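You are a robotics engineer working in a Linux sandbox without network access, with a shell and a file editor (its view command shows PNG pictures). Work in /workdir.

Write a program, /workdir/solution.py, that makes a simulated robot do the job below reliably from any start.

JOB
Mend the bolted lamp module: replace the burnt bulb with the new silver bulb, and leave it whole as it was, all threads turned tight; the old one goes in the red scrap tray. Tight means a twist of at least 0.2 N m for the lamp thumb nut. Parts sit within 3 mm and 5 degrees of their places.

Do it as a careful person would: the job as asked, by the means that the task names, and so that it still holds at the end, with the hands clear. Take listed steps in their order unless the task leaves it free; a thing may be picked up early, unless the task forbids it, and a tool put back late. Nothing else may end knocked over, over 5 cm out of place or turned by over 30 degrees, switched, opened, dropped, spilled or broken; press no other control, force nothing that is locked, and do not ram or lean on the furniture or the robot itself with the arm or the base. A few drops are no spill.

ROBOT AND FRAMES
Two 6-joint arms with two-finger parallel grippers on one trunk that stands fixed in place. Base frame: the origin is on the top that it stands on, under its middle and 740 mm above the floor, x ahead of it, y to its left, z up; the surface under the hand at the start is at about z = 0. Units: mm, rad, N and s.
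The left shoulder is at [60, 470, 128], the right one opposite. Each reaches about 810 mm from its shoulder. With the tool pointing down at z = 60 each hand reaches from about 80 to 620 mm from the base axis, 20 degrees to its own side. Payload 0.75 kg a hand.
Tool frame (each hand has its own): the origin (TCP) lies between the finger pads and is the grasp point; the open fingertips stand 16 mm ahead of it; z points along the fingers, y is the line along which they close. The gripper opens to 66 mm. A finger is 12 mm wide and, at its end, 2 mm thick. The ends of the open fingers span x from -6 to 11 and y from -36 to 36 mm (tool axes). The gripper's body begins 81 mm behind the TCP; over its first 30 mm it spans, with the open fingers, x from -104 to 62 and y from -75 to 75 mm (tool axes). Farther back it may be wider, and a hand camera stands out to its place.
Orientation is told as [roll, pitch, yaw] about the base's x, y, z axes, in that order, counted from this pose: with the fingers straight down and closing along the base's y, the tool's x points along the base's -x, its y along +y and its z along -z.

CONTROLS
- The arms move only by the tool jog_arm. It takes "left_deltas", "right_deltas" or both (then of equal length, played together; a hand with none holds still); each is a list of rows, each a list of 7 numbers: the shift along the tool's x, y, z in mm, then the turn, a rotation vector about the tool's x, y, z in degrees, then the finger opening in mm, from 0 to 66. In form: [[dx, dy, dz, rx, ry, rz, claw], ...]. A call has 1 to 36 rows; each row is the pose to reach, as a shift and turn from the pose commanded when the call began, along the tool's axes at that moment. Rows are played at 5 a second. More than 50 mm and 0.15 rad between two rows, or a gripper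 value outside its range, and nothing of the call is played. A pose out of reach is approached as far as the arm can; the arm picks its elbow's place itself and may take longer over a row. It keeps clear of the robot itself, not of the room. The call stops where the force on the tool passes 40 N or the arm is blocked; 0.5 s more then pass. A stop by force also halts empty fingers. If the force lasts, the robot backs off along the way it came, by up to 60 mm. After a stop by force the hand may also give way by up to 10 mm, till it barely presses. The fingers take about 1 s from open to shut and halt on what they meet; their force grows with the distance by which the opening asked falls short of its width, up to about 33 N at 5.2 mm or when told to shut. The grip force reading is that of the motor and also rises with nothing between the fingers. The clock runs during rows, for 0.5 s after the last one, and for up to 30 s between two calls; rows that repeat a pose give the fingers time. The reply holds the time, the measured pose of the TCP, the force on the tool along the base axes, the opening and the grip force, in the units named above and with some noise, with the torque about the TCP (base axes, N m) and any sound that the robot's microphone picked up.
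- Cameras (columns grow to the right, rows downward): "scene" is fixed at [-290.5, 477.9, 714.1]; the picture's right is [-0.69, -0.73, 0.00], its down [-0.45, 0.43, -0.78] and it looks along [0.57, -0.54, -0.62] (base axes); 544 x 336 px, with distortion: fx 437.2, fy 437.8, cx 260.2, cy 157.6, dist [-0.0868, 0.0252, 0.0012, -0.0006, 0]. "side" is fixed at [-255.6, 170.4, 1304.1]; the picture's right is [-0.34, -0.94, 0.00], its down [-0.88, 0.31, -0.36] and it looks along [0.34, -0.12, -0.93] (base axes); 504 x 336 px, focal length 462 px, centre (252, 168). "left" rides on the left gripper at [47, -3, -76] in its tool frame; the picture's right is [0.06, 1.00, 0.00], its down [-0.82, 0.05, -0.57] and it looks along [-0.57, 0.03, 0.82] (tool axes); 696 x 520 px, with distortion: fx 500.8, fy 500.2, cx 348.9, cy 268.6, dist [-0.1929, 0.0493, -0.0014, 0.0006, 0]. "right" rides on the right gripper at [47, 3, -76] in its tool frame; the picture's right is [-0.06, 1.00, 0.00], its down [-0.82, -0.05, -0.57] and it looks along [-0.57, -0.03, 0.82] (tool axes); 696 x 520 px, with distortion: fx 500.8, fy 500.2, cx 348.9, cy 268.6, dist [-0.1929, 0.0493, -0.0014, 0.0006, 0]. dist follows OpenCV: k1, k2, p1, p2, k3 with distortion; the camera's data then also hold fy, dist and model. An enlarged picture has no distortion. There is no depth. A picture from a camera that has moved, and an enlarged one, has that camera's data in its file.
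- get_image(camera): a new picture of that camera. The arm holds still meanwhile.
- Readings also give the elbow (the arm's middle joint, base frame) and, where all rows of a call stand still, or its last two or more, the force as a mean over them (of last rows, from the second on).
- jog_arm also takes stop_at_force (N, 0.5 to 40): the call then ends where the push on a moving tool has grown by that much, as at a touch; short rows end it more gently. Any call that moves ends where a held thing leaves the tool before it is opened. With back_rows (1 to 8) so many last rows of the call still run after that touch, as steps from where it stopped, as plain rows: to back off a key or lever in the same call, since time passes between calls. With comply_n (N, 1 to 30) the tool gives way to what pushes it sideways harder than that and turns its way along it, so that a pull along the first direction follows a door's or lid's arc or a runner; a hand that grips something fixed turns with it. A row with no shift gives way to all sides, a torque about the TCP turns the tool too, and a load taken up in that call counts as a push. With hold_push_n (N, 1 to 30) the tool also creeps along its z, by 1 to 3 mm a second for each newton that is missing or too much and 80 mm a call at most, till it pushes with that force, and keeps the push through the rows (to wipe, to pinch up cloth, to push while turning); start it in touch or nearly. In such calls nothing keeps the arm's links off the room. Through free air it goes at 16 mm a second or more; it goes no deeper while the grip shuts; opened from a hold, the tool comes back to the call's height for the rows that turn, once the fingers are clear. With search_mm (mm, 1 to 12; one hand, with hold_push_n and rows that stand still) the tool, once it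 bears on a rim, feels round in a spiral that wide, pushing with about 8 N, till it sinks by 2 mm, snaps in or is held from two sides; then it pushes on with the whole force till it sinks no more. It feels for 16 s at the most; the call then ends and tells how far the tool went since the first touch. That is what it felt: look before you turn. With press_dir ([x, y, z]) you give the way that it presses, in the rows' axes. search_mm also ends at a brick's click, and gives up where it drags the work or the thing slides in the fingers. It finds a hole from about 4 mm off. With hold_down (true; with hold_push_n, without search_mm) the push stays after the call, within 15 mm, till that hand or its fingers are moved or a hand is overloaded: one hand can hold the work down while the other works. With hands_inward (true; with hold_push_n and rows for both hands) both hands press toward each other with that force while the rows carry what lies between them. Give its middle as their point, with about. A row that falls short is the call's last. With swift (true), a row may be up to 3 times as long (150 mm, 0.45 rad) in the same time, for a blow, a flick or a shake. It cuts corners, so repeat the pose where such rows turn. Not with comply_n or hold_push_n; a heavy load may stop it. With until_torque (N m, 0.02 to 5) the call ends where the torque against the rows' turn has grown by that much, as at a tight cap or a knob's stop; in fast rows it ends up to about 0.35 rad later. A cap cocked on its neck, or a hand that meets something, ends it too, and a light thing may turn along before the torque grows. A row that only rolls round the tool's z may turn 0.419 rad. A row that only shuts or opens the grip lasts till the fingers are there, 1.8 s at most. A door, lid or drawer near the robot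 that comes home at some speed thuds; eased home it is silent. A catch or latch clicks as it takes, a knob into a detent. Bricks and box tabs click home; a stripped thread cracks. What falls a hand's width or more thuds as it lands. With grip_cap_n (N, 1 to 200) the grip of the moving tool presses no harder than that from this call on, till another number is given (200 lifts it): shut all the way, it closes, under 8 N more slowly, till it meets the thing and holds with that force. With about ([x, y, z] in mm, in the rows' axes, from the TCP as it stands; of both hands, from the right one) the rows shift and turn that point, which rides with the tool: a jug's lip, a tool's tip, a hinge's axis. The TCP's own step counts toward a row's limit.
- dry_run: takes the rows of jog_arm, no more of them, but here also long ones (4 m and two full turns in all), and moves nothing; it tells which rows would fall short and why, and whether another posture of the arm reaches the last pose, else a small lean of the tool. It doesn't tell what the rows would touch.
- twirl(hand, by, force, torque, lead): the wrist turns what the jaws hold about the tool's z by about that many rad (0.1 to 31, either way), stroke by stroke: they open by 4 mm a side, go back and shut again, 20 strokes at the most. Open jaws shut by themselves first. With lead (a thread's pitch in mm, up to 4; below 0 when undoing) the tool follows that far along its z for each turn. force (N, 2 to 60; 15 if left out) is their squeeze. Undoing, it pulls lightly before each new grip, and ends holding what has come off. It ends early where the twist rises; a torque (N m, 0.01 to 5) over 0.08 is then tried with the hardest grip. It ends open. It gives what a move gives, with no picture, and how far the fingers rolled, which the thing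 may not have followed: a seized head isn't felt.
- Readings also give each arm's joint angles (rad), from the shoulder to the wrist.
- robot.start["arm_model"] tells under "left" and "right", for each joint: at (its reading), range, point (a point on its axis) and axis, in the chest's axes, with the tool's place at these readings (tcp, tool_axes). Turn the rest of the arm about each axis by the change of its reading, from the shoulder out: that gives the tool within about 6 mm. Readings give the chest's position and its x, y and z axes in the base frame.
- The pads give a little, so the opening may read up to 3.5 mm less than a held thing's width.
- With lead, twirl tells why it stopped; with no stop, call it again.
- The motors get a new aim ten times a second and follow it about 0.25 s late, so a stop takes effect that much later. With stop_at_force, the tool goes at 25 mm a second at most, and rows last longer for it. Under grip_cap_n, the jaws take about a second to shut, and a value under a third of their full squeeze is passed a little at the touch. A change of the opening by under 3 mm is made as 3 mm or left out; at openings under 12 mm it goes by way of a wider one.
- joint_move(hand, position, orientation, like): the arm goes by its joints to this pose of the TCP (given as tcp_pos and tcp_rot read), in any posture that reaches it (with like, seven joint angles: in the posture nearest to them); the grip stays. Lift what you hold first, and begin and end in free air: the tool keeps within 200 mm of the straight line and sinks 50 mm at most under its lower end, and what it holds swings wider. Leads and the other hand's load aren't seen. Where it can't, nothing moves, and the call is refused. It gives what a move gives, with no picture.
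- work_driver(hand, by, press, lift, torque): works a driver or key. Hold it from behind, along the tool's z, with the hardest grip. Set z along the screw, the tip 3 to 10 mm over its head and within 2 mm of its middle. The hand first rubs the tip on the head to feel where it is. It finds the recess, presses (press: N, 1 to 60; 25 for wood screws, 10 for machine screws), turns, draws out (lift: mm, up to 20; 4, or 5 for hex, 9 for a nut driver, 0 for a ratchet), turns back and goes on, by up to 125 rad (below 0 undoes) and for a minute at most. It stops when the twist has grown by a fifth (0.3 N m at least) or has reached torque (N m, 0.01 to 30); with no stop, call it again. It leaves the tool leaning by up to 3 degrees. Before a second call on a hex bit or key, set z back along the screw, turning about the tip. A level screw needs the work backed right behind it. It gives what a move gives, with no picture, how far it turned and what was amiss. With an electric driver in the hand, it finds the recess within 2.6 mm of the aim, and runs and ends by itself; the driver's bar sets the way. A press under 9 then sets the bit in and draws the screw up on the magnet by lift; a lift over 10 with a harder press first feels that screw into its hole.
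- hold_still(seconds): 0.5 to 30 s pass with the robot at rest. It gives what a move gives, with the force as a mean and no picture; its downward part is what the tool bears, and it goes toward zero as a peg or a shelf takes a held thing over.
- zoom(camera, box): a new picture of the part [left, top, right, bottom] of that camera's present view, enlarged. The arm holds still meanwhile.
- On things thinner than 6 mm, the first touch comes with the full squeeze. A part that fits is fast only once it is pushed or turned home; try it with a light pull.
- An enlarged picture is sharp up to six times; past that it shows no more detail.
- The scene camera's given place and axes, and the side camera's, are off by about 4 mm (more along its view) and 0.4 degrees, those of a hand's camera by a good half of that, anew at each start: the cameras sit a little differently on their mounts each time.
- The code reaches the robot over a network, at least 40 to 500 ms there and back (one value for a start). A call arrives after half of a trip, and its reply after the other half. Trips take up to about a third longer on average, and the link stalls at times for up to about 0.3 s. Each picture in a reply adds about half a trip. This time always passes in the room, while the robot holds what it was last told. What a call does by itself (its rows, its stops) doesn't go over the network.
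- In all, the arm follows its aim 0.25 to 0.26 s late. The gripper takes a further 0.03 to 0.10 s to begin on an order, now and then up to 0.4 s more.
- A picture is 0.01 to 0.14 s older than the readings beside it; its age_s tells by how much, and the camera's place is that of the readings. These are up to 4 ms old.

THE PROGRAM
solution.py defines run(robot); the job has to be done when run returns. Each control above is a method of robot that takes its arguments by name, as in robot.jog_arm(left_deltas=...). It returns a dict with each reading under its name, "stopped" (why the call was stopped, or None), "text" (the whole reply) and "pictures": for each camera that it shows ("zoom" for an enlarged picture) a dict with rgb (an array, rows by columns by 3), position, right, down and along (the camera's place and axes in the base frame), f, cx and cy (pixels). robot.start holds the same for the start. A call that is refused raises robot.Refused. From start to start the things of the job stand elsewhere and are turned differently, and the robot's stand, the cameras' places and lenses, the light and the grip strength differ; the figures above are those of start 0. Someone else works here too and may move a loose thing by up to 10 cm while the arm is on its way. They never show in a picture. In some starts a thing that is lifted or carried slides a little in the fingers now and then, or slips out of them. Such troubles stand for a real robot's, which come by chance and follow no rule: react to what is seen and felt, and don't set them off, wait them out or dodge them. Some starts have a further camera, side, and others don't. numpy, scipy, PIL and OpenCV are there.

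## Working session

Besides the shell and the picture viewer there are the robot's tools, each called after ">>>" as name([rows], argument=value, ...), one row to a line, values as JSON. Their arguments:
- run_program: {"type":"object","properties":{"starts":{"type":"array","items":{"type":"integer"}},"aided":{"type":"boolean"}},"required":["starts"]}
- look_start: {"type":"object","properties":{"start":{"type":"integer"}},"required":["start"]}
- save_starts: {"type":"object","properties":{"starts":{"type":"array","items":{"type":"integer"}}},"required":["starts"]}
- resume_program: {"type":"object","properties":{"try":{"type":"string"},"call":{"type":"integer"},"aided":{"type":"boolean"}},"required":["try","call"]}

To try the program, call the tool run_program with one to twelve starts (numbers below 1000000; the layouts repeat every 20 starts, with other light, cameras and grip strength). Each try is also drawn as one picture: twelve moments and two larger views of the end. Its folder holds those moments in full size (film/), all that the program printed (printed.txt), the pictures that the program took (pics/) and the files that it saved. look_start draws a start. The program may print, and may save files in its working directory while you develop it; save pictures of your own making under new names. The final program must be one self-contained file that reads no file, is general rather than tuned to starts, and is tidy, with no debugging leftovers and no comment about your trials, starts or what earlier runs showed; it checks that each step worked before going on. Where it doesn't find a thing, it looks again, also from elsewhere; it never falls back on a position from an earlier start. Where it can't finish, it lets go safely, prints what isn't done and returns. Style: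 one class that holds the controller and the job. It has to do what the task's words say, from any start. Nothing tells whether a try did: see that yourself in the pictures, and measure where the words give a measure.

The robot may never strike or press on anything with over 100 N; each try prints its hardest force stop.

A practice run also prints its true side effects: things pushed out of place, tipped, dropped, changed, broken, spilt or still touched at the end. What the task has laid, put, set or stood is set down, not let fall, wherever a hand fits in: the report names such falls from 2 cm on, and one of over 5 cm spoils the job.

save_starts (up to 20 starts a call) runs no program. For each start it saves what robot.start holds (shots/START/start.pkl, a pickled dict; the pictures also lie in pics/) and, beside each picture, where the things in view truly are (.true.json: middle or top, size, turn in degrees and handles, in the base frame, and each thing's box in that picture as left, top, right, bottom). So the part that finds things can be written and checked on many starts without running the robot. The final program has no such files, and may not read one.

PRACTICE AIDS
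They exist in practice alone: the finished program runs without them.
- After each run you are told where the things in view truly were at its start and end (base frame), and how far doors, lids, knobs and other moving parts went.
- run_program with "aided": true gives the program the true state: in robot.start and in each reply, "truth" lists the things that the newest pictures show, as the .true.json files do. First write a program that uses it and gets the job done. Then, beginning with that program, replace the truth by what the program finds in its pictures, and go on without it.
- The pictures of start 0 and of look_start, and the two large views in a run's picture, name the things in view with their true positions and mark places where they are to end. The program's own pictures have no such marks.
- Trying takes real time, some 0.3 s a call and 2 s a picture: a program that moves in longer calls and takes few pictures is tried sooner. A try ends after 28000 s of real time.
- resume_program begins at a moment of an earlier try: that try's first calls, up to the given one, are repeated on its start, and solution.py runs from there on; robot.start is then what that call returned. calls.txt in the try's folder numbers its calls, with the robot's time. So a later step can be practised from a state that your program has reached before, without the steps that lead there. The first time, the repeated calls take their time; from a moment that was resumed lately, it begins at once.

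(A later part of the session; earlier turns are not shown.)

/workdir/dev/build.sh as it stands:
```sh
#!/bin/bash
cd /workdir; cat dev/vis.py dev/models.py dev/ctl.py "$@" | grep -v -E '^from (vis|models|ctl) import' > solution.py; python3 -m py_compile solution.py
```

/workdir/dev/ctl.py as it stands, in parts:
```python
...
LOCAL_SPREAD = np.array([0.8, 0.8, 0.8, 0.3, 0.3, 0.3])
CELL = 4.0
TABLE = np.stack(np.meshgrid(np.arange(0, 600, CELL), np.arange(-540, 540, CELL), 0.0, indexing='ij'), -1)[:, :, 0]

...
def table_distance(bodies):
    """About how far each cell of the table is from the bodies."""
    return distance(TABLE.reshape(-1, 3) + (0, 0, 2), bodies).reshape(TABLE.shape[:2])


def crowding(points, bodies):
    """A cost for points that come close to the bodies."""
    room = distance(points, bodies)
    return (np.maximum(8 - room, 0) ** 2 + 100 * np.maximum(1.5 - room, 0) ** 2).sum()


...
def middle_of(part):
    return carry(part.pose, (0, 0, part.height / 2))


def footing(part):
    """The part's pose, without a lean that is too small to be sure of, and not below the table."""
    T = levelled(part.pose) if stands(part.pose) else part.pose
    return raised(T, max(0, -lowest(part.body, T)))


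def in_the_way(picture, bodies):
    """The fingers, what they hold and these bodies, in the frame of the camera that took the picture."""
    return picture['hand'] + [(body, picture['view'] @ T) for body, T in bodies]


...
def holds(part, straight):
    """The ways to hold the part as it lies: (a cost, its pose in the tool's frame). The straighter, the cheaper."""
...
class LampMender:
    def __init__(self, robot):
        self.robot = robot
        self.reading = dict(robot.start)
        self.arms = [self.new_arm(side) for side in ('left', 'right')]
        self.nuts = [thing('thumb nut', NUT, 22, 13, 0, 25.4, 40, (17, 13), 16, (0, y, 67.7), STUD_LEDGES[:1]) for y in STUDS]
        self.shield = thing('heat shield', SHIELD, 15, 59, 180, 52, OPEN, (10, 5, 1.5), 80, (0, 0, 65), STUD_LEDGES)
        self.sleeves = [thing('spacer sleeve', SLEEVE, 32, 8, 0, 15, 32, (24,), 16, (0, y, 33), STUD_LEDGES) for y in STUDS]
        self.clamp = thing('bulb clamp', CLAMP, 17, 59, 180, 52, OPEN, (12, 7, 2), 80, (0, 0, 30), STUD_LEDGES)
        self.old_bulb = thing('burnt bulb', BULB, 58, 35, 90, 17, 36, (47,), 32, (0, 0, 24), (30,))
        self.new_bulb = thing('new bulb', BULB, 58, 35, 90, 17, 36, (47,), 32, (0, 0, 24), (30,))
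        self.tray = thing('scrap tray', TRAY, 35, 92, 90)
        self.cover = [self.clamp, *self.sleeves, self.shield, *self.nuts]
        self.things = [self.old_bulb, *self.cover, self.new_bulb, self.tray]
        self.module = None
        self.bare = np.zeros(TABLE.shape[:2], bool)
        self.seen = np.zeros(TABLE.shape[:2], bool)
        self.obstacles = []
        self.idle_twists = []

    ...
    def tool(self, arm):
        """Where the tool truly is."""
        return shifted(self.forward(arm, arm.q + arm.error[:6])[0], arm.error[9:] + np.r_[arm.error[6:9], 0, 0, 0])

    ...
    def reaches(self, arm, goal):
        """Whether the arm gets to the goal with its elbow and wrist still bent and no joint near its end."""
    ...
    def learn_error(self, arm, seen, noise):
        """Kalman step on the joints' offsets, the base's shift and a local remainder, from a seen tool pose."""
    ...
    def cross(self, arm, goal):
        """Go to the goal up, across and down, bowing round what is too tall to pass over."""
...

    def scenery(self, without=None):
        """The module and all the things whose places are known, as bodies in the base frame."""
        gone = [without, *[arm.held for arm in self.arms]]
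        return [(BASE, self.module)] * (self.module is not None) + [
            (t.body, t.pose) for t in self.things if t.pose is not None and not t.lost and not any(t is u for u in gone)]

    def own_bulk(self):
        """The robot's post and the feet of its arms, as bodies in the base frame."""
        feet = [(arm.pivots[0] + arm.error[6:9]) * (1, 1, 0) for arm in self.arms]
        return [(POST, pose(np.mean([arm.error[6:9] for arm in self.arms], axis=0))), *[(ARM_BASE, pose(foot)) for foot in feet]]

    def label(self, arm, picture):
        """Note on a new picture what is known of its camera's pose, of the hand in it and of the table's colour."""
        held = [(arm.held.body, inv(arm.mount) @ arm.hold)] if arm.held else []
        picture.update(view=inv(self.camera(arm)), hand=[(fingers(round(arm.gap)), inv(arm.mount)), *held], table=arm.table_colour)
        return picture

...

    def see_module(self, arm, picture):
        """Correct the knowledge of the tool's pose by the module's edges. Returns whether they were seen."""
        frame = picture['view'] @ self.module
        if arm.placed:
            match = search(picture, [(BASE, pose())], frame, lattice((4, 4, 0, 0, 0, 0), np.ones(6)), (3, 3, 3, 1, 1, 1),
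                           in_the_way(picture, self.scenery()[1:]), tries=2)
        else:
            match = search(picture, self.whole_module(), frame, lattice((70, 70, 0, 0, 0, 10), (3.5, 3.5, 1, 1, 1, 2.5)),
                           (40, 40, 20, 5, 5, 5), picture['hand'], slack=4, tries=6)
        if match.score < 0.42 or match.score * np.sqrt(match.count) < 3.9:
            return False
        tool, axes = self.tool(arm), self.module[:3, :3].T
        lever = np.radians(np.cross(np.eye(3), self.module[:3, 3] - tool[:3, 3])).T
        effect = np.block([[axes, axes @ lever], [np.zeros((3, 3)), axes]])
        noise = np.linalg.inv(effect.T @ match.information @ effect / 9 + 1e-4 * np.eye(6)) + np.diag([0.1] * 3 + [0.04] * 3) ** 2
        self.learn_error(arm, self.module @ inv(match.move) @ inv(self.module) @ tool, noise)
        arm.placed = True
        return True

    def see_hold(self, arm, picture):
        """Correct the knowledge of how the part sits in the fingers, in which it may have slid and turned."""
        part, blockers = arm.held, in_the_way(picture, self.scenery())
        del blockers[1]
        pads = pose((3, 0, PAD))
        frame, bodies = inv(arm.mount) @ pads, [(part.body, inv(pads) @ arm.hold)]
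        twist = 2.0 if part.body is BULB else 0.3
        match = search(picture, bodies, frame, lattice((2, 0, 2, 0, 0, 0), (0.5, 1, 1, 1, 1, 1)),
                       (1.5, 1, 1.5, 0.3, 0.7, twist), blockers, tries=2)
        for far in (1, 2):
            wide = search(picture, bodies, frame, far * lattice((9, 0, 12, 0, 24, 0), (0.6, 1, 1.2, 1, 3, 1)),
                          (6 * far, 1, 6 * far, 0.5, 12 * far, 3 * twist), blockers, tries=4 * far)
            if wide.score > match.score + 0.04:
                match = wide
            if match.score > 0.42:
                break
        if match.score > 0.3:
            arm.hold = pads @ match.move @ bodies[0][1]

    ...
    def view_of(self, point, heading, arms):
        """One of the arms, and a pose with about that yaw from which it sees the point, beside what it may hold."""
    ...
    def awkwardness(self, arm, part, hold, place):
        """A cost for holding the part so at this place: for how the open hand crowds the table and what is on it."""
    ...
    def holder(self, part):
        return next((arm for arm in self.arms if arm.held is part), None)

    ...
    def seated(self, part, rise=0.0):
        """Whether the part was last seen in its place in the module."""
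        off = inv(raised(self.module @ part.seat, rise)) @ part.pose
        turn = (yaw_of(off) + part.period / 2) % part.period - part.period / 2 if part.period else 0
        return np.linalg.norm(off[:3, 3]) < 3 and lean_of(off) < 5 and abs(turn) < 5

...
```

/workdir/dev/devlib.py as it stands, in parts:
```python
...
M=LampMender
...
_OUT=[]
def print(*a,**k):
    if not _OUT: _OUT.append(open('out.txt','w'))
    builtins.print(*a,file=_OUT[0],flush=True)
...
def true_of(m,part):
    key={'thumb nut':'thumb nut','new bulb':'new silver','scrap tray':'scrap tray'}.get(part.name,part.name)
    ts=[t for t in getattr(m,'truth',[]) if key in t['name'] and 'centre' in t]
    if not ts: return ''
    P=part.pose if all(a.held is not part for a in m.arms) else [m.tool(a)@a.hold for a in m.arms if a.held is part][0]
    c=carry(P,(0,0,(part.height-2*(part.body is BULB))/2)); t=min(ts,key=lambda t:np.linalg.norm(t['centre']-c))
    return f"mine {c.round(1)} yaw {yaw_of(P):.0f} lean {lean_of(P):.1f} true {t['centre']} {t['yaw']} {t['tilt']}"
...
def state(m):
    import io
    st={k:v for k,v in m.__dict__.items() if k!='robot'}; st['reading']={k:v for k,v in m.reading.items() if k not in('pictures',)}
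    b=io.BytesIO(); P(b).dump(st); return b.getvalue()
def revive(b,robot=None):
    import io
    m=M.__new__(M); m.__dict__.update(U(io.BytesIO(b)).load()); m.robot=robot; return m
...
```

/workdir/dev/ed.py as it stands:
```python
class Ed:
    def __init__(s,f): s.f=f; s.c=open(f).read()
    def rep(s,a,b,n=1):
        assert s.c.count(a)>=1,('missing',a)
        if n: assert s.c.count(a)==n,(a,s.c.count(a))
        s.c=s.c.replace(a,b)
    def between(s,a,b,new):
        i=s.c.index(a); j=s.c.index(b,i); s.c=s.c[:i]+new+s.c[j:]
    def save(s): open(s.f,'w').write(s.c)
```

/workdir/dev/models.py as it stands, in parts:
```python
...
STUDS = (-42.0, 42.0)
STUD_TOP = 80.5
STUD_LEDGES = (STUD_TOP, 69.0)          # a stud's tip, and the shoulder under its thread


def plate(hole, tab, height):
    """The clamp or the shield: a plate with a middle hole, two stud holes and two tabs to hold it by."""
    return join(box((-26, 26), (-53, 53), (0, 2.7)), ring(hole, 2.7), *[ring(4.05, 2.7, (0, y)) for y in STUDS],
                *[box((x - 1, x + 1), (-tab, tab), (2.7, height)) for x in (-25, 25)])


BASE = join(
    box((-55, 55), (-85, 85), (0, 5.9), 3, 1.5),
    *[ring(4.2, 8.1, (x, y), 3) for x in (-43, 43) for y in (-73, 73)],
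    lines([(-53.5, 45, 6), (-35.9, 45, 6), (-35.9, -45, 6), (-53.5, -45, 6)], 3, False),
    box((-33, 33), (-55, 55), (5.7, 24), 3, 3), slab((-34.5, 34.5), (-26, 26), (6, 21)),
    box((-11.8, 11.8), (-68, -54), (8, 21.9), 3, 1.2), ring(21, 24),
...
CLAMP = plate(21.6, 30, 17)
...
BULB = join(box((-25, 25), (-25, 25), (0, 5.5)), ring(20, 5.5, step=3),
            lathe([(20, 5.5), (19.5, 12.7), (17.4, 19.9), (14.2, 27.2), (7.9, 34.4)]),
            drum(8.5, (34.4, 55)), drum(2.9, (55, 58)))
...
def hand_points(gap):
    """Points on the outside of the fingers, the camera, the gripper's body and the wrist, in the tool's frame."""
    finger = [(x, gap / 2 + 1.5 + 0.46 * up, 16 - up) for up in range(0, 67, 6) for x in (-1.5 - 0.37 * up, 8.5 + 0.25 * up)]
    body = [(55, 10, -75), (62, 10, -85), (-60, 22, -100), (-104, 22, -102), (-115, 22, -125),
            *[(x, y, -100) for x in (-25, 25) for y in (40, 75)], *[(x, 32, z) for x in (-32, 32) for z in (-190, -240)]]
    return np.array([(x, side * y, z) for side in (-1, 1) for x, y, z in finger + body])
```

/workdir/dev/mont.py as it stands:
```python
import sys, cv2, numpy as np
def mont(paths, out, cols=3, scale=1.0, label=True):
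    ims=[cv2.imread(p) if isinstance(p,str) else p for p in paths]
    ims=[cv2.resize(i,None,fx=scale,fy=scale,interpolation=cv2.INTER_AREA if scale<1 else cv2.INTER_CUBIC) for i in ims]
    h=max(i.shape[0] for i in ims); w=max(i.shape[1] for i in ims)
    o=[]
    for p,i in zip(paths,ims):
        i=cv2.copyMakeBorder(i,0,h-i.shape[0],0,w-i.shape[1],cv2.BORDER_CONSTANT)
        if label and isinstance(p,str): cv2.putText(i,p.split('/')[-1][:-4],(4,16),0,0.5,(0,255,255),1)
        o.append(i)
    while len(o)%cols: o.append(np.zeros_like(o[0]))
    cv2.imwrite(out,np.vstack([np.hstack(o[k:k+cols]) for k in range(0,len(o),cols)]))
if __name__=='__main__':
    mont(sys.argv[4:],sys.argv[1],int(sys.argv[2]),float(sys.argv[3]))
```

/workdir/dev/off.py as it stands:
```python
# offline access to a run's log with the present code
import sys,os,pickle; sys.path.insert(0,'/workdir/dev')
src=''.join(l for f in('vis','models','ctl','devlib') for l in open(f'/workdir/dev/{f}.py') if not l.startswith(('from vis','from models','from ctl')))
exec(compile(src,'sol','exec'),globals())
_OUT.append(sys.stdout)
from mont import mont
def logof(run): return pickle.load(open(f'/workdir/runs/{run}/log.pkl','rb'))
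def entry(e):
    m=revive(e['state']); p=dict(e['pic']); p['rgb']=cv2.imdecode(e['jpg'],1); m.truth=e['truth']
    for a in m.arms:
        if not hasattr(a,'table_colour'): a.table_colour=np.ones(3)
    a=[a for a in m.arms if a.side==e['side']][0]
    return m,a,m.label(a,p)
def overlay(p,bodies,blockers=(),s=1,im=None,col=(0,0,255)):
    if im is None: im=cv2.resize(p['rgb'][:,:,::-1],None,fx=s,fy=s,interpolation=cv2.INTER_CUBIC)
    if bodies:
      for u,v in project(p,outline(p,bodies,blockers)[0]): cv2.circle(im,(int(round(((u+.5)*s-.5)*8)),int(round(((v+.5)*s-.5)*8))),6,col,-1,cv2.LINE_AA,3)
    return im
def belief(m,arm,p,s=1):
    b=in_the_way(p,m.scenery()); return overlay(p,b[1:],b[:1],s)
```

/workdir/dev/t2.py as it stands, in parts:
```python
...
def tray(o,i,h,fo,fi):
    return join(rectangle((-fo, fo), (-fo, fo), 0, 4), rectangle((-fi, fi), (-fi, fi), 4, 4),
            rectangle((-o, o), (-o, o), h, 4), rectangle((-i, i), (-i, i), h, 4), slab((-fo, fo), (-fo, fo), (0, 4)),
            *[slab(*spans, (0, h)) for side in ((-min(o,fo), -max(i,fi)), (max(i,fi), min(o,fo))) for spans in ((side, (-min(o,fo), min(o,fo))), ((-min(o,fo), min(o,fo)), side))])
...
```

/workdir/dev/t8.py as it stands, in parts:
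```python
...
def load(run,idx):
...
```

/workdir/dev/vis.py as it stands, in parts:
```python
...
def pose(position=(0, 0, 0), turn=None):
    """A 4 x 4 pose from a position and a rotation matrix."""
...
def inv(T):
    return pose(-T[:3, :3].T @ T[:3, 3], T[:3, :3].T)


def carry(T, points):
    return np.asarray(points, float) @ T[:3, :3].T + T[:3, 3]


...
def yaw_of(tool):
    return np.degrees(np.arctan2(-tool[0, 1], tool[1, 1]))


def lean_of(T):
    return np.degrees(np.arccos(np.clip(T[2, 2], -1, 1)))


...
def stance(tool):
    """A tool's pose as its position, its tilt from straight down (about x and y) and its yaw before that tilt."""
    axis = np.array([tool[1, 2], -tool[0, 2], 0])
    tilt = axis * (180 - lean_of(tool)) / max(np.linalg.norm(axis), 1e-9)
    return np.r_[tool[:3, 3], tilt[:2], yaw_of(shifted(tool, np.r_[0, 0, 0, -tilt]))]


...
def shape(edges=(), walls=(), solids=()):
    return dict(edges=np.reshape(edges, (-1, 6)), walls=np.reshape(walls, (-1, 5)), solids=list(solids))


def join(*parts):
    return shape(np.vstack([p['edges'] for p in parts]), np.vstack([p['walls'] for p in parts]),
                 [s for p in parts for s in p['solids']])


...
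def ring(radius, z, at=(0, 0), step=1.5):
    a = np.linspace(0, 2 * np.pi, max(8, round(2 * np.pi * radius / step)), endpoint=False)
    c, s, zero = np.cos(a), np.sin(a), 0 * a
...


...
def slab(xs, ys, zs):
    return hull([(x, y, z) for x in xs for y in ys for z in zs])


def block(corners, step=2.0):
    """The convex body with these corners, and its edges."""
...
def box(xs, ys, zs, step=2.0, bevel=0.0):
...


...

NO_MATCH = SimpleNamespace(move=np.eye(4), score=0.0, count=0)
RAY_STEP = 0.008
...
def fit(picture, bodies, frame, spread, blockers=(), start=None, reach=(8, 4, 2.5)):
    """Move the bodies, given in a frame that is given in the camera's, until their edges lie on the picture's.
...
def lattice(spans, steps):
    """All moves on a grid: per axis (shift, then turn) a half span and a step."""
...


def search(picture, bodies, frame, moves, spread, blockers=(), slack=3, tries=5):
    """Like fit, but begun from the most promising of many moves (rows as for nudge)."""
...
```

```bash
cd /workdir/dev; grep -n -A14 "checkpoint scrap" ../runs/025_start132/out.txt | sed 's/  */ /g' | cut -c1-170 | head -24; python3 - <<'E'
from off import *
L=logof('025_start132'); m,a,p=entry(L[-1])
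print(a.side,a.q,stance(m.tool(a)),a.error,m.obstacles and 1)
m=revive(open('/workdir/runs/025_start132/ck_231.pkl','rb').read())
print(m.tray.pose[:3,3])
m,a,p=entry(L[-1])
v=m.view_of(middle_of(m.tray),yaw_of(m.tool(a)),[a]); print(v and stance(v[1]))
class R:
    class Refused(Exception): pass
    def jog_arm(s,**k):
        r=np.array(k[a.side+'_deltas']); print(r[:12]); raise SystemExit
m.robot=R()
jf=m.joints_for
def spy(arm,goal,q):
    r=jf(arm,goal,q); print(stance(goal),r); return r
m.joints_for=spy
m.cross(a,v[1])
E
```

```text
150:== checkpoint scrap burnt bulb call 231 t 480.8
151- plan 1.1s left
152- reach left burnt bulb [206.78 151.11 78.31 -6.21 -23.18 -15. ] pitch 24
153- [49] module 0.67/499 [-0.01 -0.09 0.31 -0.08 -0.19 -0.03]
154- [49] locate burnt bulb True 0.68/156 [ 0.51 -0.14 0.01 -0.02 -0.29 -0.01] mine [210.3 150.1 52. ] yaw 1 lean 0.3 true [200.0, 150.0, 52.0] -90.0 0
155- [50] module 0.63/419 [-0.07 0.01 0.09 -0.03 -0.08 0.01]
156- [50] locate burnt bulb True 0.68/148 [-0.18 0.01 0.22 -0. -0.06 0. ] mine [210.1 150.1 52.2] yaw 1 lean 0.3 true [200.0, 150.0, 52.0] -90.0 0
157- touch [-0.34 -0.31 -1.34 0.25 -0.1 0.07] [-0.4, 1.9, -1.2]
158- [51] hold 0.72/165 wide 0.72/165 [ 0.13 -0.23 -0.39 0.28 -0.29 -0.19] mine [210.2 150.6 128.7] yaw 1 lean 0.6 true [200.0, 151.0, 129.0] -90.0 1
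159- [51] module 0.76/107 [-0.07 -0.03 -0.06 0.04 -0.09 0.02]
160- [52] hold 0.77/164 wide 0.77/164 [ 0.05 0.02 0.05 -0.01 0.08 0.11] mine [162.2 -16. 147.4] yaw -6 lean 28.3 true [148.0, -15.0, 147.0] -97.0 28
161- [52] module 0.66/557 [-0.34 0.02 0.09 0.04 -0.1 0.04]
162- [52] locate scrap tray True 0.71/147 [ 0.27 -0.86 -0.38 -0.23 -0.72 0.1 ] mine [ 235.4 -138.8 17.1] yaw 1 lean 0.8 true [220.0, -140.0, 18.0] -90.0 0
163- free_place 0.5s [ 120. -132. 0. 0. 0. -30.]
164- [53] hold 0.73/164 wide 0.73/164 [-0.03 0.05 0.02 -0.06 -0.01 0.02] mine [ 120.4 -132.3 126.6] yaw -30 lean 0.3 true [105.0, -130.0, 126.0] -121.0 0
--
168:== checkpoint scrap burnt bulb call 243 t 505.9
169- free_place 0.5s [ 120. -132. 0. 0. 0. -30.]
170- [54] hold 0.74/164 wide 0.74/164 [-0. 0.02 0.01 -0.03 0.01 0.01] mine [ 118.8 -133.3 127. ] yaw -30 lean 0.1 true [103.0, -131.0, 127.0] -121.0 0
171- [54] module 0.00/0 no
172- set_down [ 120. -132. 0.] lean 0 [ 118.01 -129.99 54.47 -16.54 -16.17 -46.16]
173- !! SETBACK the robot refused a call: row 5 steps farther than a row can; nothing moved
174:== checkpoint scrap burnt bulb call 245 t 509.6
175- free_place 0.6s [ 120. -132. 0. 0. 0. -30.]
left [ 92.82  41.93  42.98 -19.73  77.67  46.27] [ 116.01 -129.61  155.43  -16.92  -15.86  -46.17] [-2.35 -0.25  0.26  3.68  0.66 -1.08  7.09  0.44  0.04 -0.05  0.    0.01  0.01 -0.02  0.01] 1
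[ 235.34 -138.04    0.  ]
[213.39  -5.34 173.22   3.21   3.83 -40.  ]
[ 128.18 -114.08  157.66  -14.38  -13.41  -45.4 ] [ 90.67  39.71  45.71 -16.68  79.17  44.6 ]
[140.36 -98.54 159.88 -11.88 -10.93 -44.63] [ 88.44  37.86  47.85 -13.75  81.03  42.85]
[152.53 -83.01 162.1   -9.35  -8.49 -43.86] [ 86.16  36.4   49.41 -11.07  83.31  41.11]
[164.7  -67.47 164.33  -6.85  -6.01 -43.09] [83.82 35.23 50.59 -8.56 85.85 39.38]
[176.87 -51.94 166.55  -4.32  -3.57 -42.31] [81.44 34.38 51.34 -6.32 88.71 37.72]
[189.04 -36.41 168.77  -1.82  -1.09 -41.54] [79.02 33.78 51.8  -4.28 91.75 36.12]
[201.22 -20.87 170.99   0.71   1.35 -40.77] [76.6  33.46 51.91 -2.52 95.04 34.61]
[213.39  -5.34 173.22   3.21   3.83 -40.  ] [74.16 33.36 51.79 -0.97 98.45 33.16]
[[ -3.57   2.56 -11.96   0.7   -0.41  -0.36   0.  ]
 [ -1.39  22.52 -13.24   0.44   3.16  -1.03   0.  ]
 [  0.83  42.5  -14.59   0.16   6.75  -1.71   0.  ]
 [  3.09  62.47 -16.04  -0.22  10.34  -2.41   0.  ]
 [  5.39  82.41 -17.58  -0.6   13.94  -3.13   0.  ]
 [  7.7  102.32 -19.23  -1.09  17.55  -3.85   0.  ]
 [ 10.03 122.17 -20.98  -1.57  21.17  -4.6    0.  ]
 [ 12.36 141.97 -22.86  -2.15  24.79  -5.34   0.  ]
 [ 10.47 160.57 -27.98  -2.28  27.61  -6.21   0.  ]
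 [ 10.47 160.57 -27.98  -2.28  27.61  -6.21   0.  ]
 [ 10.47 160.57 -27.98  -2.28  27.61  -6.21   0.  ]
 [ 15.93 159.32 -16.58  -3.14  28.7   -6.07   0.  ]]
```

```bash
cd /workdir/dev; cat t4.py; python3 - <<'E'
from off import *
m=revive(open('/workdir/runs/025_start129/ck_293.pkl','rb').read())
print(m.clamp.pose[:3,3],yaw_of(m.clamp.pose),lean_of(m.clamp.pose),m.module[:3,3])
im=np.zeros((*TABLE.shape[:2],3),np.uint8); im[m.seen]=(60,60,60); im[m.bare]=(200,200,200)
im[table_distance(m.obstacles)<0]//=np.uint8([1,2,2]); im[table_distance(m.scenery())<0]=(0,160,0); im[table_distance([(CLAMP,m.clamp.pose)])<0]=(0,0,255)
im=cv2.resize(im[::-1,::-1],None,fx=3,fy=3,interpolation=0)
L=logof('025_start129'); 
mont([im,entry(L[63])[2]['rgb'][:,:,::-1].copy()],'/workdir/view/m.png',2,1)
part=m.clamp; st=footing(part)
for arm in m.arms[:1]:
  for c,h in holds(part,False):
    tool=st@inv(h); pts=carry(tool,hand_points(66))
    print(c,stance(tool),m.reaches(arm,tool),round(crowding(pts,m.obstacles)),round(crowding(pts,m.scenery(part))),m.awkwardness(arm,part,h,st)) if c<200 else 0
E
```

```text
from off import *
import glob
def plan(m,marks=()):
    cells=TABLE.reshape(-1,3)+(0,0,2); sh=m.bare.shape
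    im=np.zeros((*sh,3),np.uint8); im[m.seen]=(0,0,120); im[m.bare]=(150,150,150)
    im[(distance(cells,m.own_bulk())<0).reshape(sh)]=(90,60,0)
    if m.obstacles: im[(distance(cells,m.obstacles)<0).reshape(sh)]=(0,140,255)
    im[(distance(cells+(0,0,10),m.scenery())<0).reshape(sh)|(distance(cells,m.scenery())<0).reshape(sh)]=(255,255,255)
    im=cv2.resize(im,None,fx=3,fy=3,interpolation=cv2.INTER_NEAREST)
    px=lambda p:(int((p[1]-TABLE[0,0,1])/CELL*3),int((p[0]-TABLE[0,0,0])/CELL*3))
    for a in m.arms: cv2.circle(im,px(a.pivots[0]),int(560/CELL*3),(0,255,0),1)
    for p in marks: cv2.circle(im,px(p),4,(255,0,255),-1)
    return im[::-1,::-1].copy()
if __name__=='__main__':
    ims=[]
    for r in sys.argv[1:]:
        ck_=max(glob.glob(f'/workdir/runs/{r}/ck_*.pkl'),key=lambda f:int(f.split('_')[-1][:-4]))
        ims.append(plan(revive(open(ck_,'rb').read())))
    mont(ims,'/workdir/view/m.png',2,1)
[400.15 297.85  -3.75] 90.28599493158566 1.7977385574291682 [165.59  65.08   0.  ]
160.0 [397.94 297.84  19.69   0.08 -16.     0.29] True 145842 0 145841.91896706508
80.0 [399.03 297.85  19.92   0.04  -8.     0.29] True 197139 0 197139.13762101912
0.0 [400.15 297.85  20.     0.    -0.     0.29] True 213044 0 213044.02514050208
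80.0 [401.26 297.86  19.92  -0.04   8.     0.29] True 236568 0 236568.04897797207
160.0 [402.35 297.86  19.69  -0.08  16.     0.29] True 282023 0 282022.73830547486
160.0 [ 402.35  297.86   19.69   -0.08   16.   -179.71] False 281991 0 inf
80.0 [ 401.26  297.86   19.92   -0.04    8.   -179.71] False 236535 0 inf
0.0 [ 400.15  297.85   20.      0.     -0.   -179.71] False 210434 0 inf
80.0 [ 399.03  297.85   19.92    0.04   -8.   -179.71] False 195399 0 inf
160.0 [ 397.94  297.84   19.69    0.08  -16.   -179.71] False 144661 0 inf
```

View /workdir/view/m.png

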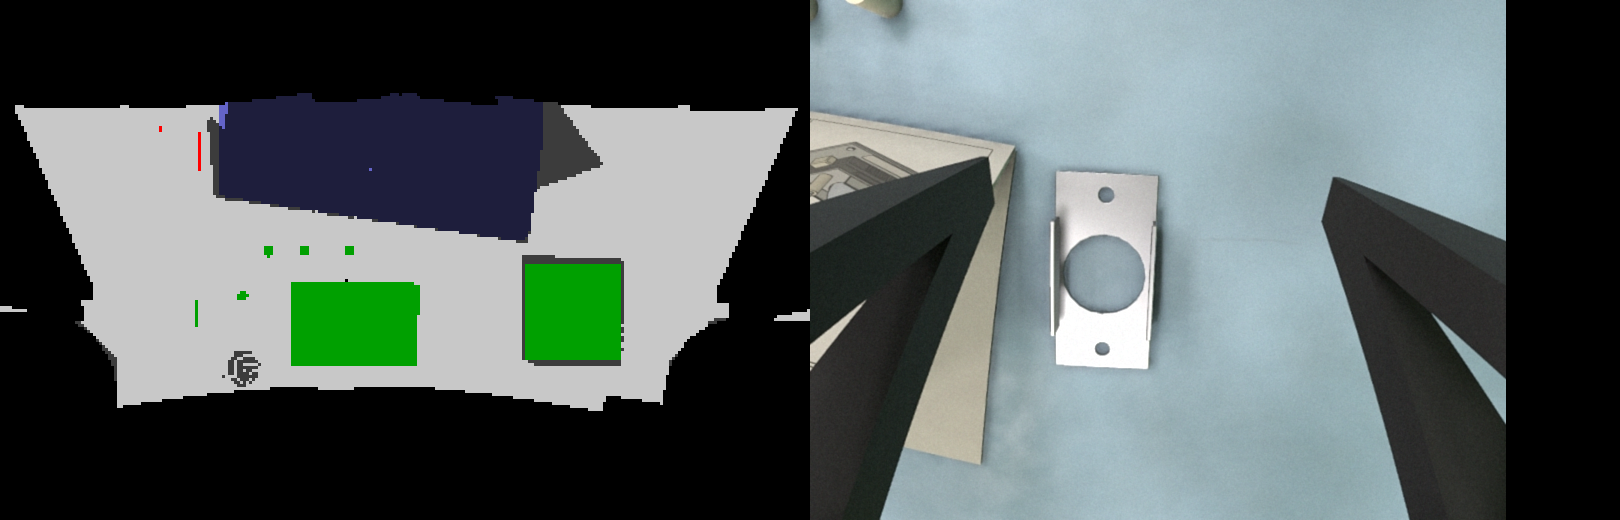

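```bash
cd /workdir; sec(){ awk "/checkpoint $2/{f=1} f" runs/$1/out.txt | sed 's/  */ /g; s/\[ /[/g; s/wide [0-9./]* //' | cut -c1-150 | sed -n "$3p"; }; sec 025_start139 "install bulb clamp" 9,38; echo; sec 025_start133 "install thumb nut call 479" 9,40
```

```text
 [63] hold 0.59/377 [-0.53 0.09 1.43 -0.24 -0.27 0.03] mine [349.8 288.7 105.1] yaw 90 lean 0.7 true [345.0, 297.0, 107.0] 2.0 0
 [63] module 0.00/0 no
== checkpoint insert call 291 t 599.2
 [64] hold 0.58/377 [-0.13 -0.07 -0.08 0.29 0.01 -0.15] mine [296.8 43.4 112.1] yaw -2 lean 0.2 true [301.0, 52.0, 113.0] -90.0 0
 [64] module 0.88/12 no
 touch [-0.02 0.81 -0.65 0.21 -0.09 -0.03] [6.5, -11.0, 2.8]
 [65] hold 0.60/377 [0.03 0.04 -0.11 0.01 0.16 0.09] mine [295.4 41.3 92.3] yaw -2 lean 0.1 true [300.0, 49.0, 93.0] -90.0 0
 [65] module 0.79/20 no
 settle 8 [0.17 0.37 1.02 -0.47 -0.24 0.03]
 touch [-0.83 0.35 -2.41 0.21 0.09 -0.03] [3.8, -7.7, 1.4]
 touch [0.17 0.76 -0. 0.02 0.24 -0.05] [5.4, -9.7, 1.1]
 [66] hold 0.60/377 [0.02 -0. -0.04 0.01 0.06 0.01] mine [295.2 41.4 91.5] yaw -2 lean 0.2 true [300.0, 50.0, 92.0] -90.0 0
 [66] module 0.87/28 [-0.26 0.02 0.07 0.01 0.07 0.01]
 settle 8 [-0.42 0.05 -1.59 -0.43 0.4 0.14]
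 touch [-0.64 0.64 -0.53 0.09 0.04 0.14] [1.6, -3.1, -1.2]
 touch [-0.54 0.53 -0.17 -0.01 0.09 0.16] [4.0, -7.8, -0.1]
 [67] hold 0.57/362 [0.02 -0.02 0.01 0.05 -0.03 0.01] mine [295.9 41.6 80.2] yaw -2 lean 0.0 true [301.0, 50.0, 80.0] -90.0 0
 [67] module 0.69/85 [0.36 -2.61 0.39 0.27 0.08 0.23]
 settle 8 [0.85 1.78 -1.83 -1.51 -0.64 -0.04]
 touch [0.66 0.77 -4.41 0.56 0.28 0.12] [-1.7, -0.8, -2.5]
 touch [0.65 0.97 -1.87 0.08 0.26 0.24] [-5.2, 7.2, -7.1]
 [68] hold 0.58/364 [-0.05 0.01 0.03 -0.01 0.02 -0.03] mine [294.7 41.1 81.8] yaw -2 lean 0.3 true [299.0, 51.0, 82.0] -90.0 0
 [68] module 0.74/79 [-0.06 -1.34 0.28 -0.23 0.02 0.02]
 settle 8 [0.76 2.24 -2.09 -1.5 -0.66 0.17]
 touch [0.81 1.1 -4.02 0.24 0.15 0.22] [4.9, -13.1, 4.9]
 touch [0.86 1.21 -0.1 0.11 0.17 0.44] [0.9, -8.3, -2.7]
 [69] hold 0.56/362 [-0.08 -0.02 0.18 -0.11 -0.06 -0.11] mine [295.2 40.8 79.9] yaw -2 lean 0.3 true [300.0, 51.0, 80.0] -91.0 0
 [69] module 0.74/90 [-0.31 -0.98 -0.14 0.32 -0.09 -0.06]
 settle 8 [1.04 2.17 -1.39 -1.16 -0.16 0.13]
 touch [0. 1.46 -3.87 0.09 0.23 0.12] [6.0, -17.8, 7.2]

 [109] hold 0.60/99 [-0.98 0.21 0.4 0.02 0.21 -0. ] mine [107.3 202.4 108.8] yaw -90 lean 0.3 true [95.0, 200.0, 109.0] -166.0 0
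 [109] module 0.51/230 [0.01 -0.27 0.08 -0.08 -0. 0.02]
== checkpoint insert call 490 t 1041.8
 [110] hold 0.73/99 [0.01 0.01 -0.07 0.06 -0.08 -0. ] mine [107.4 94.6 114.5] yaw -76 lean 0.1 true [97.0, 93.0, 115.0] -152.0 1
 [110] module 0.50/116 [-2.8 0.14 -0.3 0.08 0.68 -0.15]
 touch [0.14 0.56 0.23 0.02 0.01 0.1 ] [-0.4, 4.8, -4.0]
 [111] hold 0.75/99 [-0.05 -0.02 0.02 0.05 -0.08 0. ] mine [110.3 93.3 93.8] yaw -76 lean 0.1 true [102.0, 91.0, 94.0] -152.0 1
 [111] module 0.57/106 [-4.13 0.07 -0.15 -0.02 0.46 -0.03]
 settle 5 [-0.16 0.14 -0.05 -0.18 0.54 0.25]
 touch [-0.41 0.6 -3.8 0.41 -0.03 0.14] [0.0, -3.0, 6.5]
 touch [0.47 0.61 0.45 0.15 -0.05 0.04] [0.9, -8.1, 0.6]
 [112] hold 0.76/99 [0.17 0.01 0.01 -0.04 1.07 0. ] mine [110. 93.2 93.5] yaw -76 lean 1.1 true [105.0, 91.0, 94.0] -153.0 1
 [112] module 0.63/89 [1.26 -0.02 -0.05 0.02 -0.25 0.08]
 settle 8 [0.65 0.17 -0.19 -0.22 -1.17 0.05]
 touch [1.31 1.02 -3.79 0.3 -0.13 -0.08] [-0.6, -2.9, 4.5]
 touch [0.48 1.68 -0.9 0.13 -0.07 -0.05] [0.6, -0.4, -0.2]
 [113] hold 0.76/99 [0.12 -0.01 -0.01 -0.04 0.54 0. ] mine [110.6 92.1 94.9] yaw -76 lean 0.6 true [104.0, 90.0, 96.0] -153.0 1
 [113] module 0.67/97 [-0.42 -0.08 0.16 -0.02 0.08 0.09]
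 settle 8 [0.45 0.38 -0.54 -0.79 -0.09 -0.04]
 touch [-0.8 1.8 -4.36 0.58 0.18 -0.09] [1.6, -5.5, 6.1]
 touch [1.43 1.45 0.09 0.17 -0.03 -0.06] [-0.1, -2.5, -0.7]
 [114] hold 0.75/99 [0.08 0.01 -0.05 -0.04 0.16 0. ] mine [108.2 92.3 94. ] yaw -76 lean 0.2 true [101.0, 91.0, 95.0] -153.0 1
 [114] module 0.61/105 [-0.71 0.09 0.03 0.02 0.13 0.04]
 settle 1 [0.06 0.12 -1.07 -0.25 0.38 0.05]
 touch [0.46 1.93 -4.24 0.53 -0.02 0.01] [0.1, -7.2, 10.2]
 touch [0.73 1.44 -0.12 0.06 -0.03 0.14] [0.5, -7.9, 0.1]
 [115] hold 0.77/99 [0.06 0.02 -0.03 -0.08 0.24 0. ] mine [109.7 93.1 94.1] yaw -76 lean 0.3 true [103.0, 91.0, 95.0] -153.0 1
 [115] module 0.69/93 [-0.47 0.04 0.02 0.03 0.09 0.04]
 settle 8 [0.63 0.7 -0.86 -0.41 0.26 -0.2 ]
 touch [0.66 1.78 -4.4 0.52 -0.02 0.3 ] [0.6, -8.4, 9.9]
 touch [0.01 0.93 -0.75 0.14 0.14 0.04] [1.1, -1.5, 0.6]
 [116] hold 0.76/99 [0.06 0.02 -0.04 -0.07 0.16 0. ] mine [110.4 92.2 94.8] yaw -76 lean 0.1 true [103.0, 90.0, 95.0] -153.0 1
```

```bash
cd /workdir/dev; cat > t9.py <<'E'
# overlays before/after see_module: run:idx ...
from off import *
ims=[]
for arg in sys.argv[1:]:
    run,i=arg.split(':'); m,a,p=entry(logof(run)[int(i)])
    if a.held: m.see_hold(a,p)
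    m.label(a,p); b=in_the_way(p,m.scenery()); n=len(p['hand'])
    im=overlay(p,b[n:n+1],b[:n]+b[n+1:],1.2,col=(0,255,0))
    m.see_module(a,p); m.label(a,p); b=in_the_way(p,m.scenery())
    ims.append(overlay(p,b[n:n+1],b[:n]+b[n+1:],1.2,im))
mont(ims,'/workdir/view/m.png',2,1)
E
python3 t9.py 025_start133:110 025_start133:111 025_start139:66 025_start139:67 | cut -c1-100
```

```text
  [-1] hold 0.73/99 wide 0.74/99 [ 0.01  0.01 -0.07  0.06 -0.08 -0.  ] mine [107.4  94.6 114.5] yaw 
  [-1] module 0.50/116 [-2.8   0.14 -0.3   0.08  0.68 -0.15]
  [-1] hold 0.75/99 wide 0.75/99 [-0.05 -0.02  0.02  0.05 -0.08  0.  ] mine [110.3  93.3  93.8] yaw 
  [-1] module 0.57/106 [-4.13  0.07 -0.15 -0.02  0.46 -0.03]
  [-1] hold 0.60/377 wide 0.60/377 [ 0.02 -0.   -0.04  0.01  0.06  0.01] mine [295.2  41.4  91.5] ya
  [-1] module 0.87/28 [-0.26  0.02  0.07  0.01  0.07  0.01]
  [-1] hold 0.57/362 wide 0.57/362 [ 0.02 -0.02  0.01  0.05 -0.03  0.01] mine [295.9  41.6  80.2] ya
  [-1] module 0.69/85 [ 0.36 -2.61  0.39  0.27  0.08  0.23]
```

View /workdir/view/m.png

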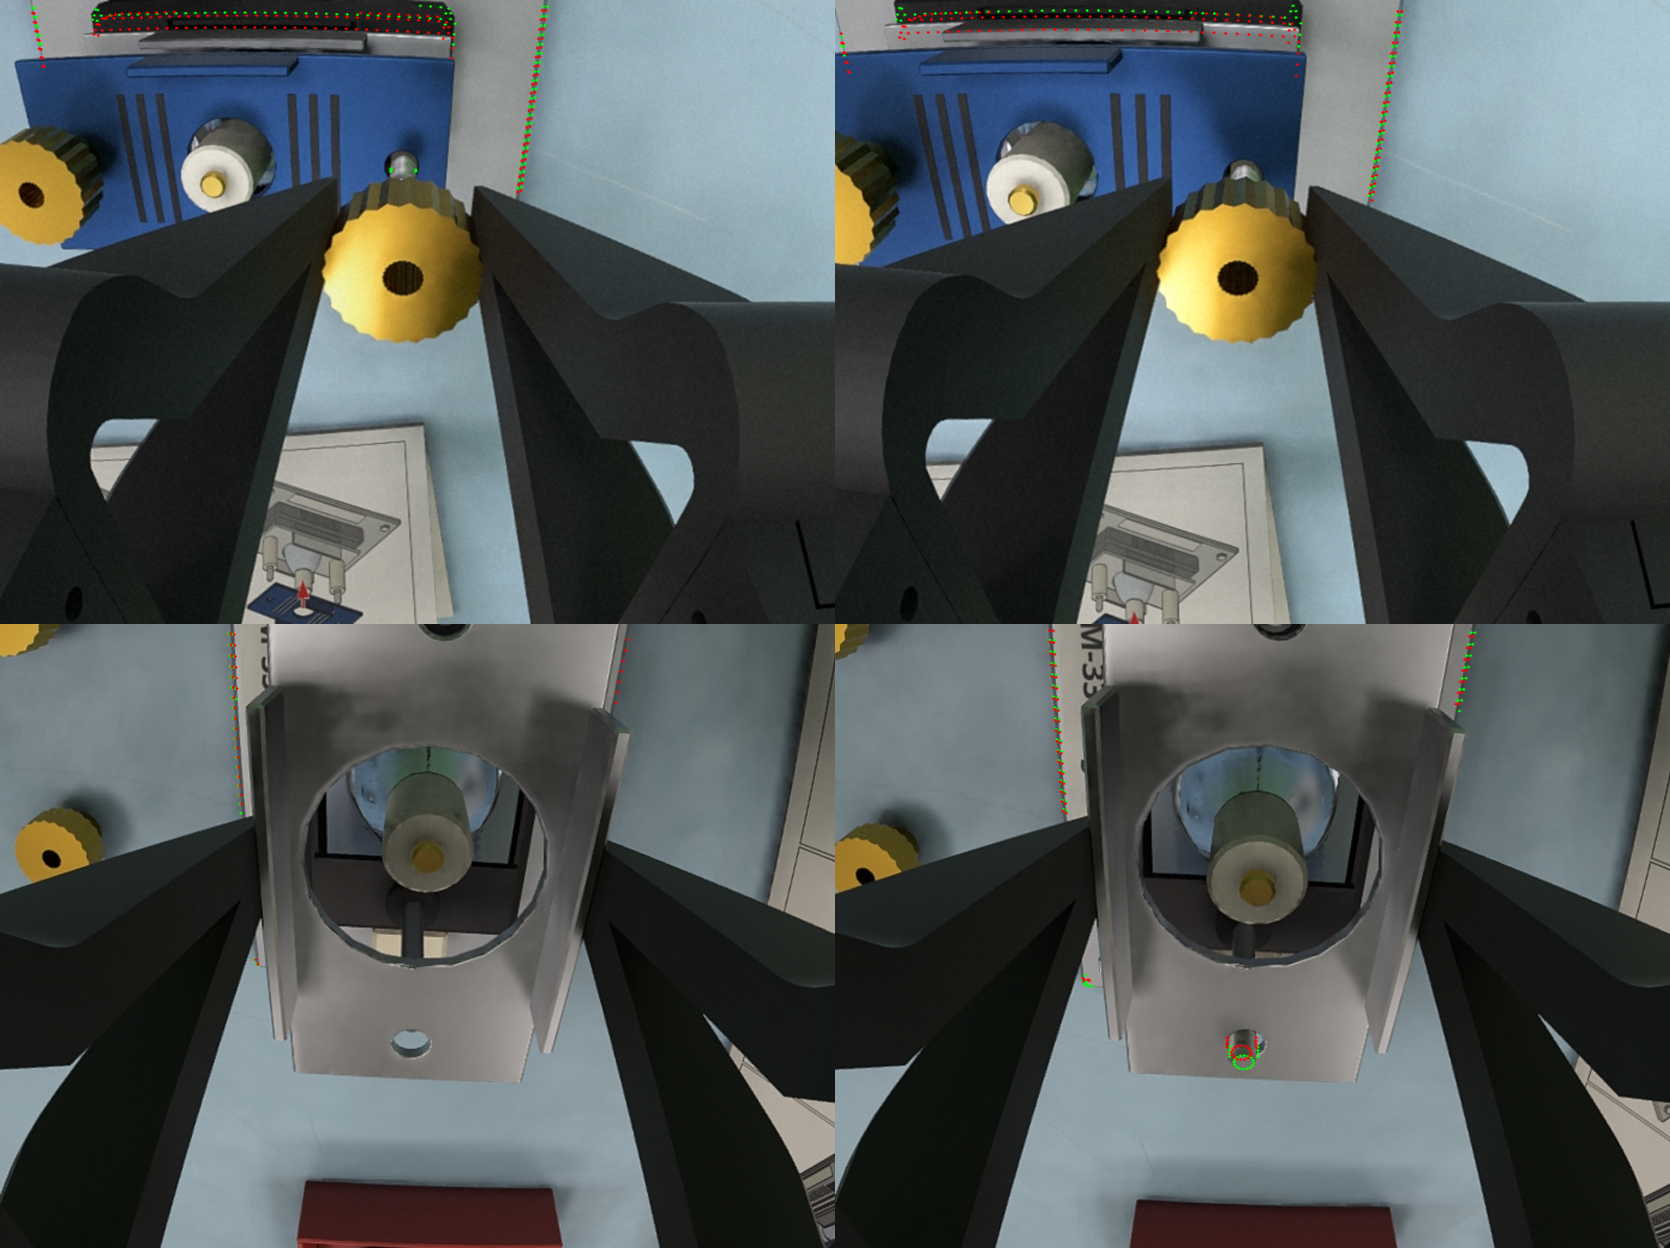

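```bash
cd /workdir/dev; python3 - <<'E'
from ed import Ed
m=Ed('models.py')
m.between("    return join(box((-26, 26), (-53, 53), (0, 2.7))","\n\nBASE",'''    gap = 0.8 * hole
    return join(shape(box((-26, 26), (-53, 53), (0, 2.7))['edges']), ring(hole, 2.7), *[ring(4.05, 2.7, (0, y)) for y in STUDS],
                *[slab((-26, 26), (gap * side, 53 * side), (0, 2.7)) for side in (-1, 1)],
                *[slab((gap * side, 26 * side), (-53, 53), (0, 2.7)) for side in (-1, 1)],
                *[box((x - 1, x + 1), (-tab, tab), (2.7, height)) for x in (-TAB, TAB)])
''')
m.rep("STUD_TOP = 80.5\n","STUD_TOP = 80.5\nTAB = 25.0                              # how far the plates' tabs stand from their middle\n")
m.save()
c=Ed('ctl.py')
i=c.c.index("    def see_module("); j=c.c.index("    def see_hold(")
open('old/see_module_025.txt','w').write(c.c[i:j])
c.between("    def see_module(","    def see_hold(",'''    def see_module(self, arm, picture):
        """Correct the knowledge of the tool's pose by the module's edges. Returns whether they were seen.

        The parts in it make the match sure, but they have some play; the base's own edges then make it exact.
        """
        frame, parts = picture['view'] @ self.module, [part for part in self.standing() if self.seated(part)]
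        bodies, blockers = [(BASE, pose())] + [(part.body, part.seat) for part in parts], in_the_way(picture, self.scenery(*parts)[1:])
        if arm.placed:
            match = search(picture, bodies, frame, lattice((4, 4, 0, 0, 0, 0), np.ones(6)), (3, 3, 3, 1, 1, 1), blockers, tries=2)
        else:
            match = search(picture, bodies, frame, lattice((70, 70, 0, 0, 0, 10), (3.5, 3.5, 1, 1, 1, 2.5)),
                           (40, 40, 20, 5, 5, 5), blockers, slack=4, tries=6)
        if match.score < 0.42 or match.score * np.sqrt(match.count) < 3.9:
            return False
        blockers += [(body, frame @ match.move @ T) for body, T in bodies[1:]]
        exact = fit(picture, bodies[:1], frame @ match.move, PLAY, blockers, reach=(3, 2.5))
        information = exact.information / 9 + bool(parts) * np.linalg.inv(np.linalg.inv(match.information / 9 + 1e-4 * np.eye(6)) + np.diag(PLAY ** 2))
        tool, axes = self.tool(arm), self.module[:3, :3].T
        lever = np.radians(np.cross(np.eye(3), self.module[:3, 3] - tool[:3, 3])).T
        effect = np.block([[axes, axes @ lever], [np.zeros((3, 3)), axes]])
        noise = np.linalg.inv(effect.T @ information @ effect + 1e-4 * np.eye(6)) + np.diag([0.1] * 3 + [0.04] * 3) ** 2
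        self.learn_error(arm, self.module @ inv(match.move @ exact.move) @ inv(self.module) @ tool, noise)
        arm.placed = True
        return True

''')
c.between("    def scenery(self","    def own_bulk",'''    def standing(self):
        """The things that lie at known places."""
        return [part for part in self.things if part.pose is not None and not part.lost and not self.holder(part)]

    def scenery(self, *without):
        """The module and the things that lie at known places, as bodies in the base frame."""
        return [(BASE, self.module)] * (self.module is not None) + [
            (part.body, part.pose) for part in self.standing() if not any(part is other for other in without)]

''')
c.rep("CELL = 4.0\n","PLAY = np.array([0.7, 0.7, 0.7, 0.5, 0.5, 0.5])         # how far the parts' play may mislead about the module's pose\nCELL = 4.0\n")
c.save()
v=Ed('vis.py'); v.rep("score=0.0, count=0)","score=0.0, count=0, information=np.zeros((6, 6)))"); v.save()
E
cat > t10.py <<'E'
# error of the held part relative to the module, old and new see_module
from off import *
from off import _OUT
import io,glob,textwrap,re
_OUT[0]=io.StringIO(); import builtins; pr=builtins.print
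import off
exec(textwrap.dedent(open('old/see_module_025.txt').read()).replace('see_module','old_see'),off.__dict__)
res=[]
for d in sorted(glob.glob(f'/workdir/runs/{sys.argv[1]}*'))[int(sys.argv[2])::2]:
    run=d.split('/')[-1]; L=logof(run)
    t0=[t for t in L[0]['truth']+L[1]['truth']+L[2]['truth'] if t['name']=='heat shield']
    if not t0: continue
    mod=np.array(t0[0]['centre'],float)*(1,1,0)
    for i,e in enumerate(L):
        m,a,p=entry(e)
        if not a.held or not a.placed: continue
        P=m.tool(a)@a.hold
        if np.linalg.norm((P[:3,3]-(m.module@a.held.seat)[:3,3])[:2])>6: continue
        key={'new bulb':'new silver'}.get(a.held.name,a.held.name)
        ts=[t for t in e['truth'] if key in t['name'] and 'centre' in t]
        if not ts: continue
        m.see_hold(a,p); out=[]
        for f in (None,off.old_see,M.see_module):
            m2=revive(state(m)); a2=[x for x in m2.arms if x.side==a.side][0]
            if f: f(m2,a2,m2.label(a2,p))
            c=carry(inv(m2.module)@m2.tool(a2)@a2.hold,(0,0,(a.held.height-2*(a.held.body is BULB))/2))
            if abs(yaw_of(m2.module))>90: c[:2]*=-1
            tc=min((np.array(t['centre'])-mod for t in ts),key=lambda x:np.linalg.norm(x-c)); out.append(c-tc)
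        res.append((run,i,a.held.name,P[2,3],*out))
pickle.dump(res,open(f'/tmp/t10_{sys.argv[2]}.pkl','wb'))
E
cat > t10s.py <<'E'
import pickle,numpy as np
np.set_printoptions(precision=2,suppress=True,linewidth=200)
R=sum((pickle.load(open(f'/tmp/t10_{k}.pkl','rb')) for k in (0,1)),[])
for n in sorted({r[2] for r in R}):
    X=np.array([r[4:] for r in R if r[2]==n]); print(n,len(X),'rms before/old/new',*np.sqrt((X**2).mean(0)),'mean new',X[:,2].mean(0))
for r in R:
    if max(np.hypot(*r[5][:2]),np.hypot(*r[6][:2]))>1.5: print(r[0][-3:],r[1],r[2],round(r[3]),*r[4:])
E
(OMP_NUM_THREADS=1 python3 t10.py 025 0 & OMP_NUM_THREADS=1 python3 t10.py 025 1; wait) 2>&1 | tail; python3 t10s.py | head -60
```

```text
bulb clamp 55 rms before/old/new [0.42 0.84 0.87] [0.33 0.74 0.89] [0.31 0.49 0.92] mean new [ 0.08  0.21 -0.84]
burnt bulb 10 rms before/old/new [0.52 0.53 0.42] [0.24 0.46 0.41] [0.24 0.46 0.41] mean new [0.09 0.09 0.14]
heat shield 47 rms before/old/new [0.34 0.42 0.53] [0.3  0.4  0.55] [0.29 0.4  0.53] mean new [ 0.02  0.03 -0.39]
new bulb 40 rms before/old/new [0.37 0.38 0.39] [0.34 0.34 0.34] [0.34 0.34 0.34] mean new [0.08 0.   0.09]
spacer sleeve 97 rms before/old/new [0.46 0.34 0.49] [0.39 0.31 0.46] [0.35 0.3  0.45] mean new [ 0.19  0.05 -0.35]
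thumb nut 80 rms before/old/new [1.22 0.37 0.4 ] [1.43 0.32 0.38] [0.77 0.31 0.36] mean new [-0.11  0.03 -0.2 ]
125 113 thumb nut 82 [0.48 0.04 0.3 ] [2.8  0.19 0.46] [0.37 0.25 0.37]
125 114 thumb nut 82 [ 2.07  0.44 -0.38] [ 2.45  0.33 -0.4 ] [ 0.24  0.36 -0.48]
125 115 thumb nut 83 [ 2.51  0.04 -0.29] [ 2.84 -0.05 -0.35] [ 0.67 -0.03 -0.45]
133 67 bulb clamp 72 [-0.09  0.11 -0.53] [ 0.   -2.39  0.06] [-0.15  0.11 -0.61]
133 110 thumb nut 103 [-0.05 -0.33 -0.5 ] [-3.02 -0.23 -0.83] [ 0.06 -0.23 -0.49]
133 111 thumb nut 83 [-2.1   0.42 -0.25] [-6.34  0.42 -0.43] [-1.21  0.35 -0.01]
133 112 thumb nut 83 [-5.44  0.34 -0.47] [-4.12  0.35 -0.51] [-3.79  0.08 -0.45]
133 113 thumb nut 84 [-3.79  0.28 -1.1 ] [-4.23  0.19 -0.94] [-2.55  0.05 -0.71]
133 114 thumb nut 83 [-3.17 -0.52 -1.05] [-3.92 -0.43 -1.03] [-2.08 -0.39 -0.77]
133 115 thumb nut 83 [-3.74  0.23 -0.85] [-4.23  0.27 -0.83] [-2.77  0.24 -0.65]
133 116 thumb nut 84 [-2.99  0.34 -0.2 ] [-3.86  0.18 -0.27] [-1.58  0.13 -0.07]
139 68 bulb clamp 73 [ 0.44 -2.06 -0.16] [ 0.37 -3.47 -0.05] [ 0.27  0.11 -0.15]
```

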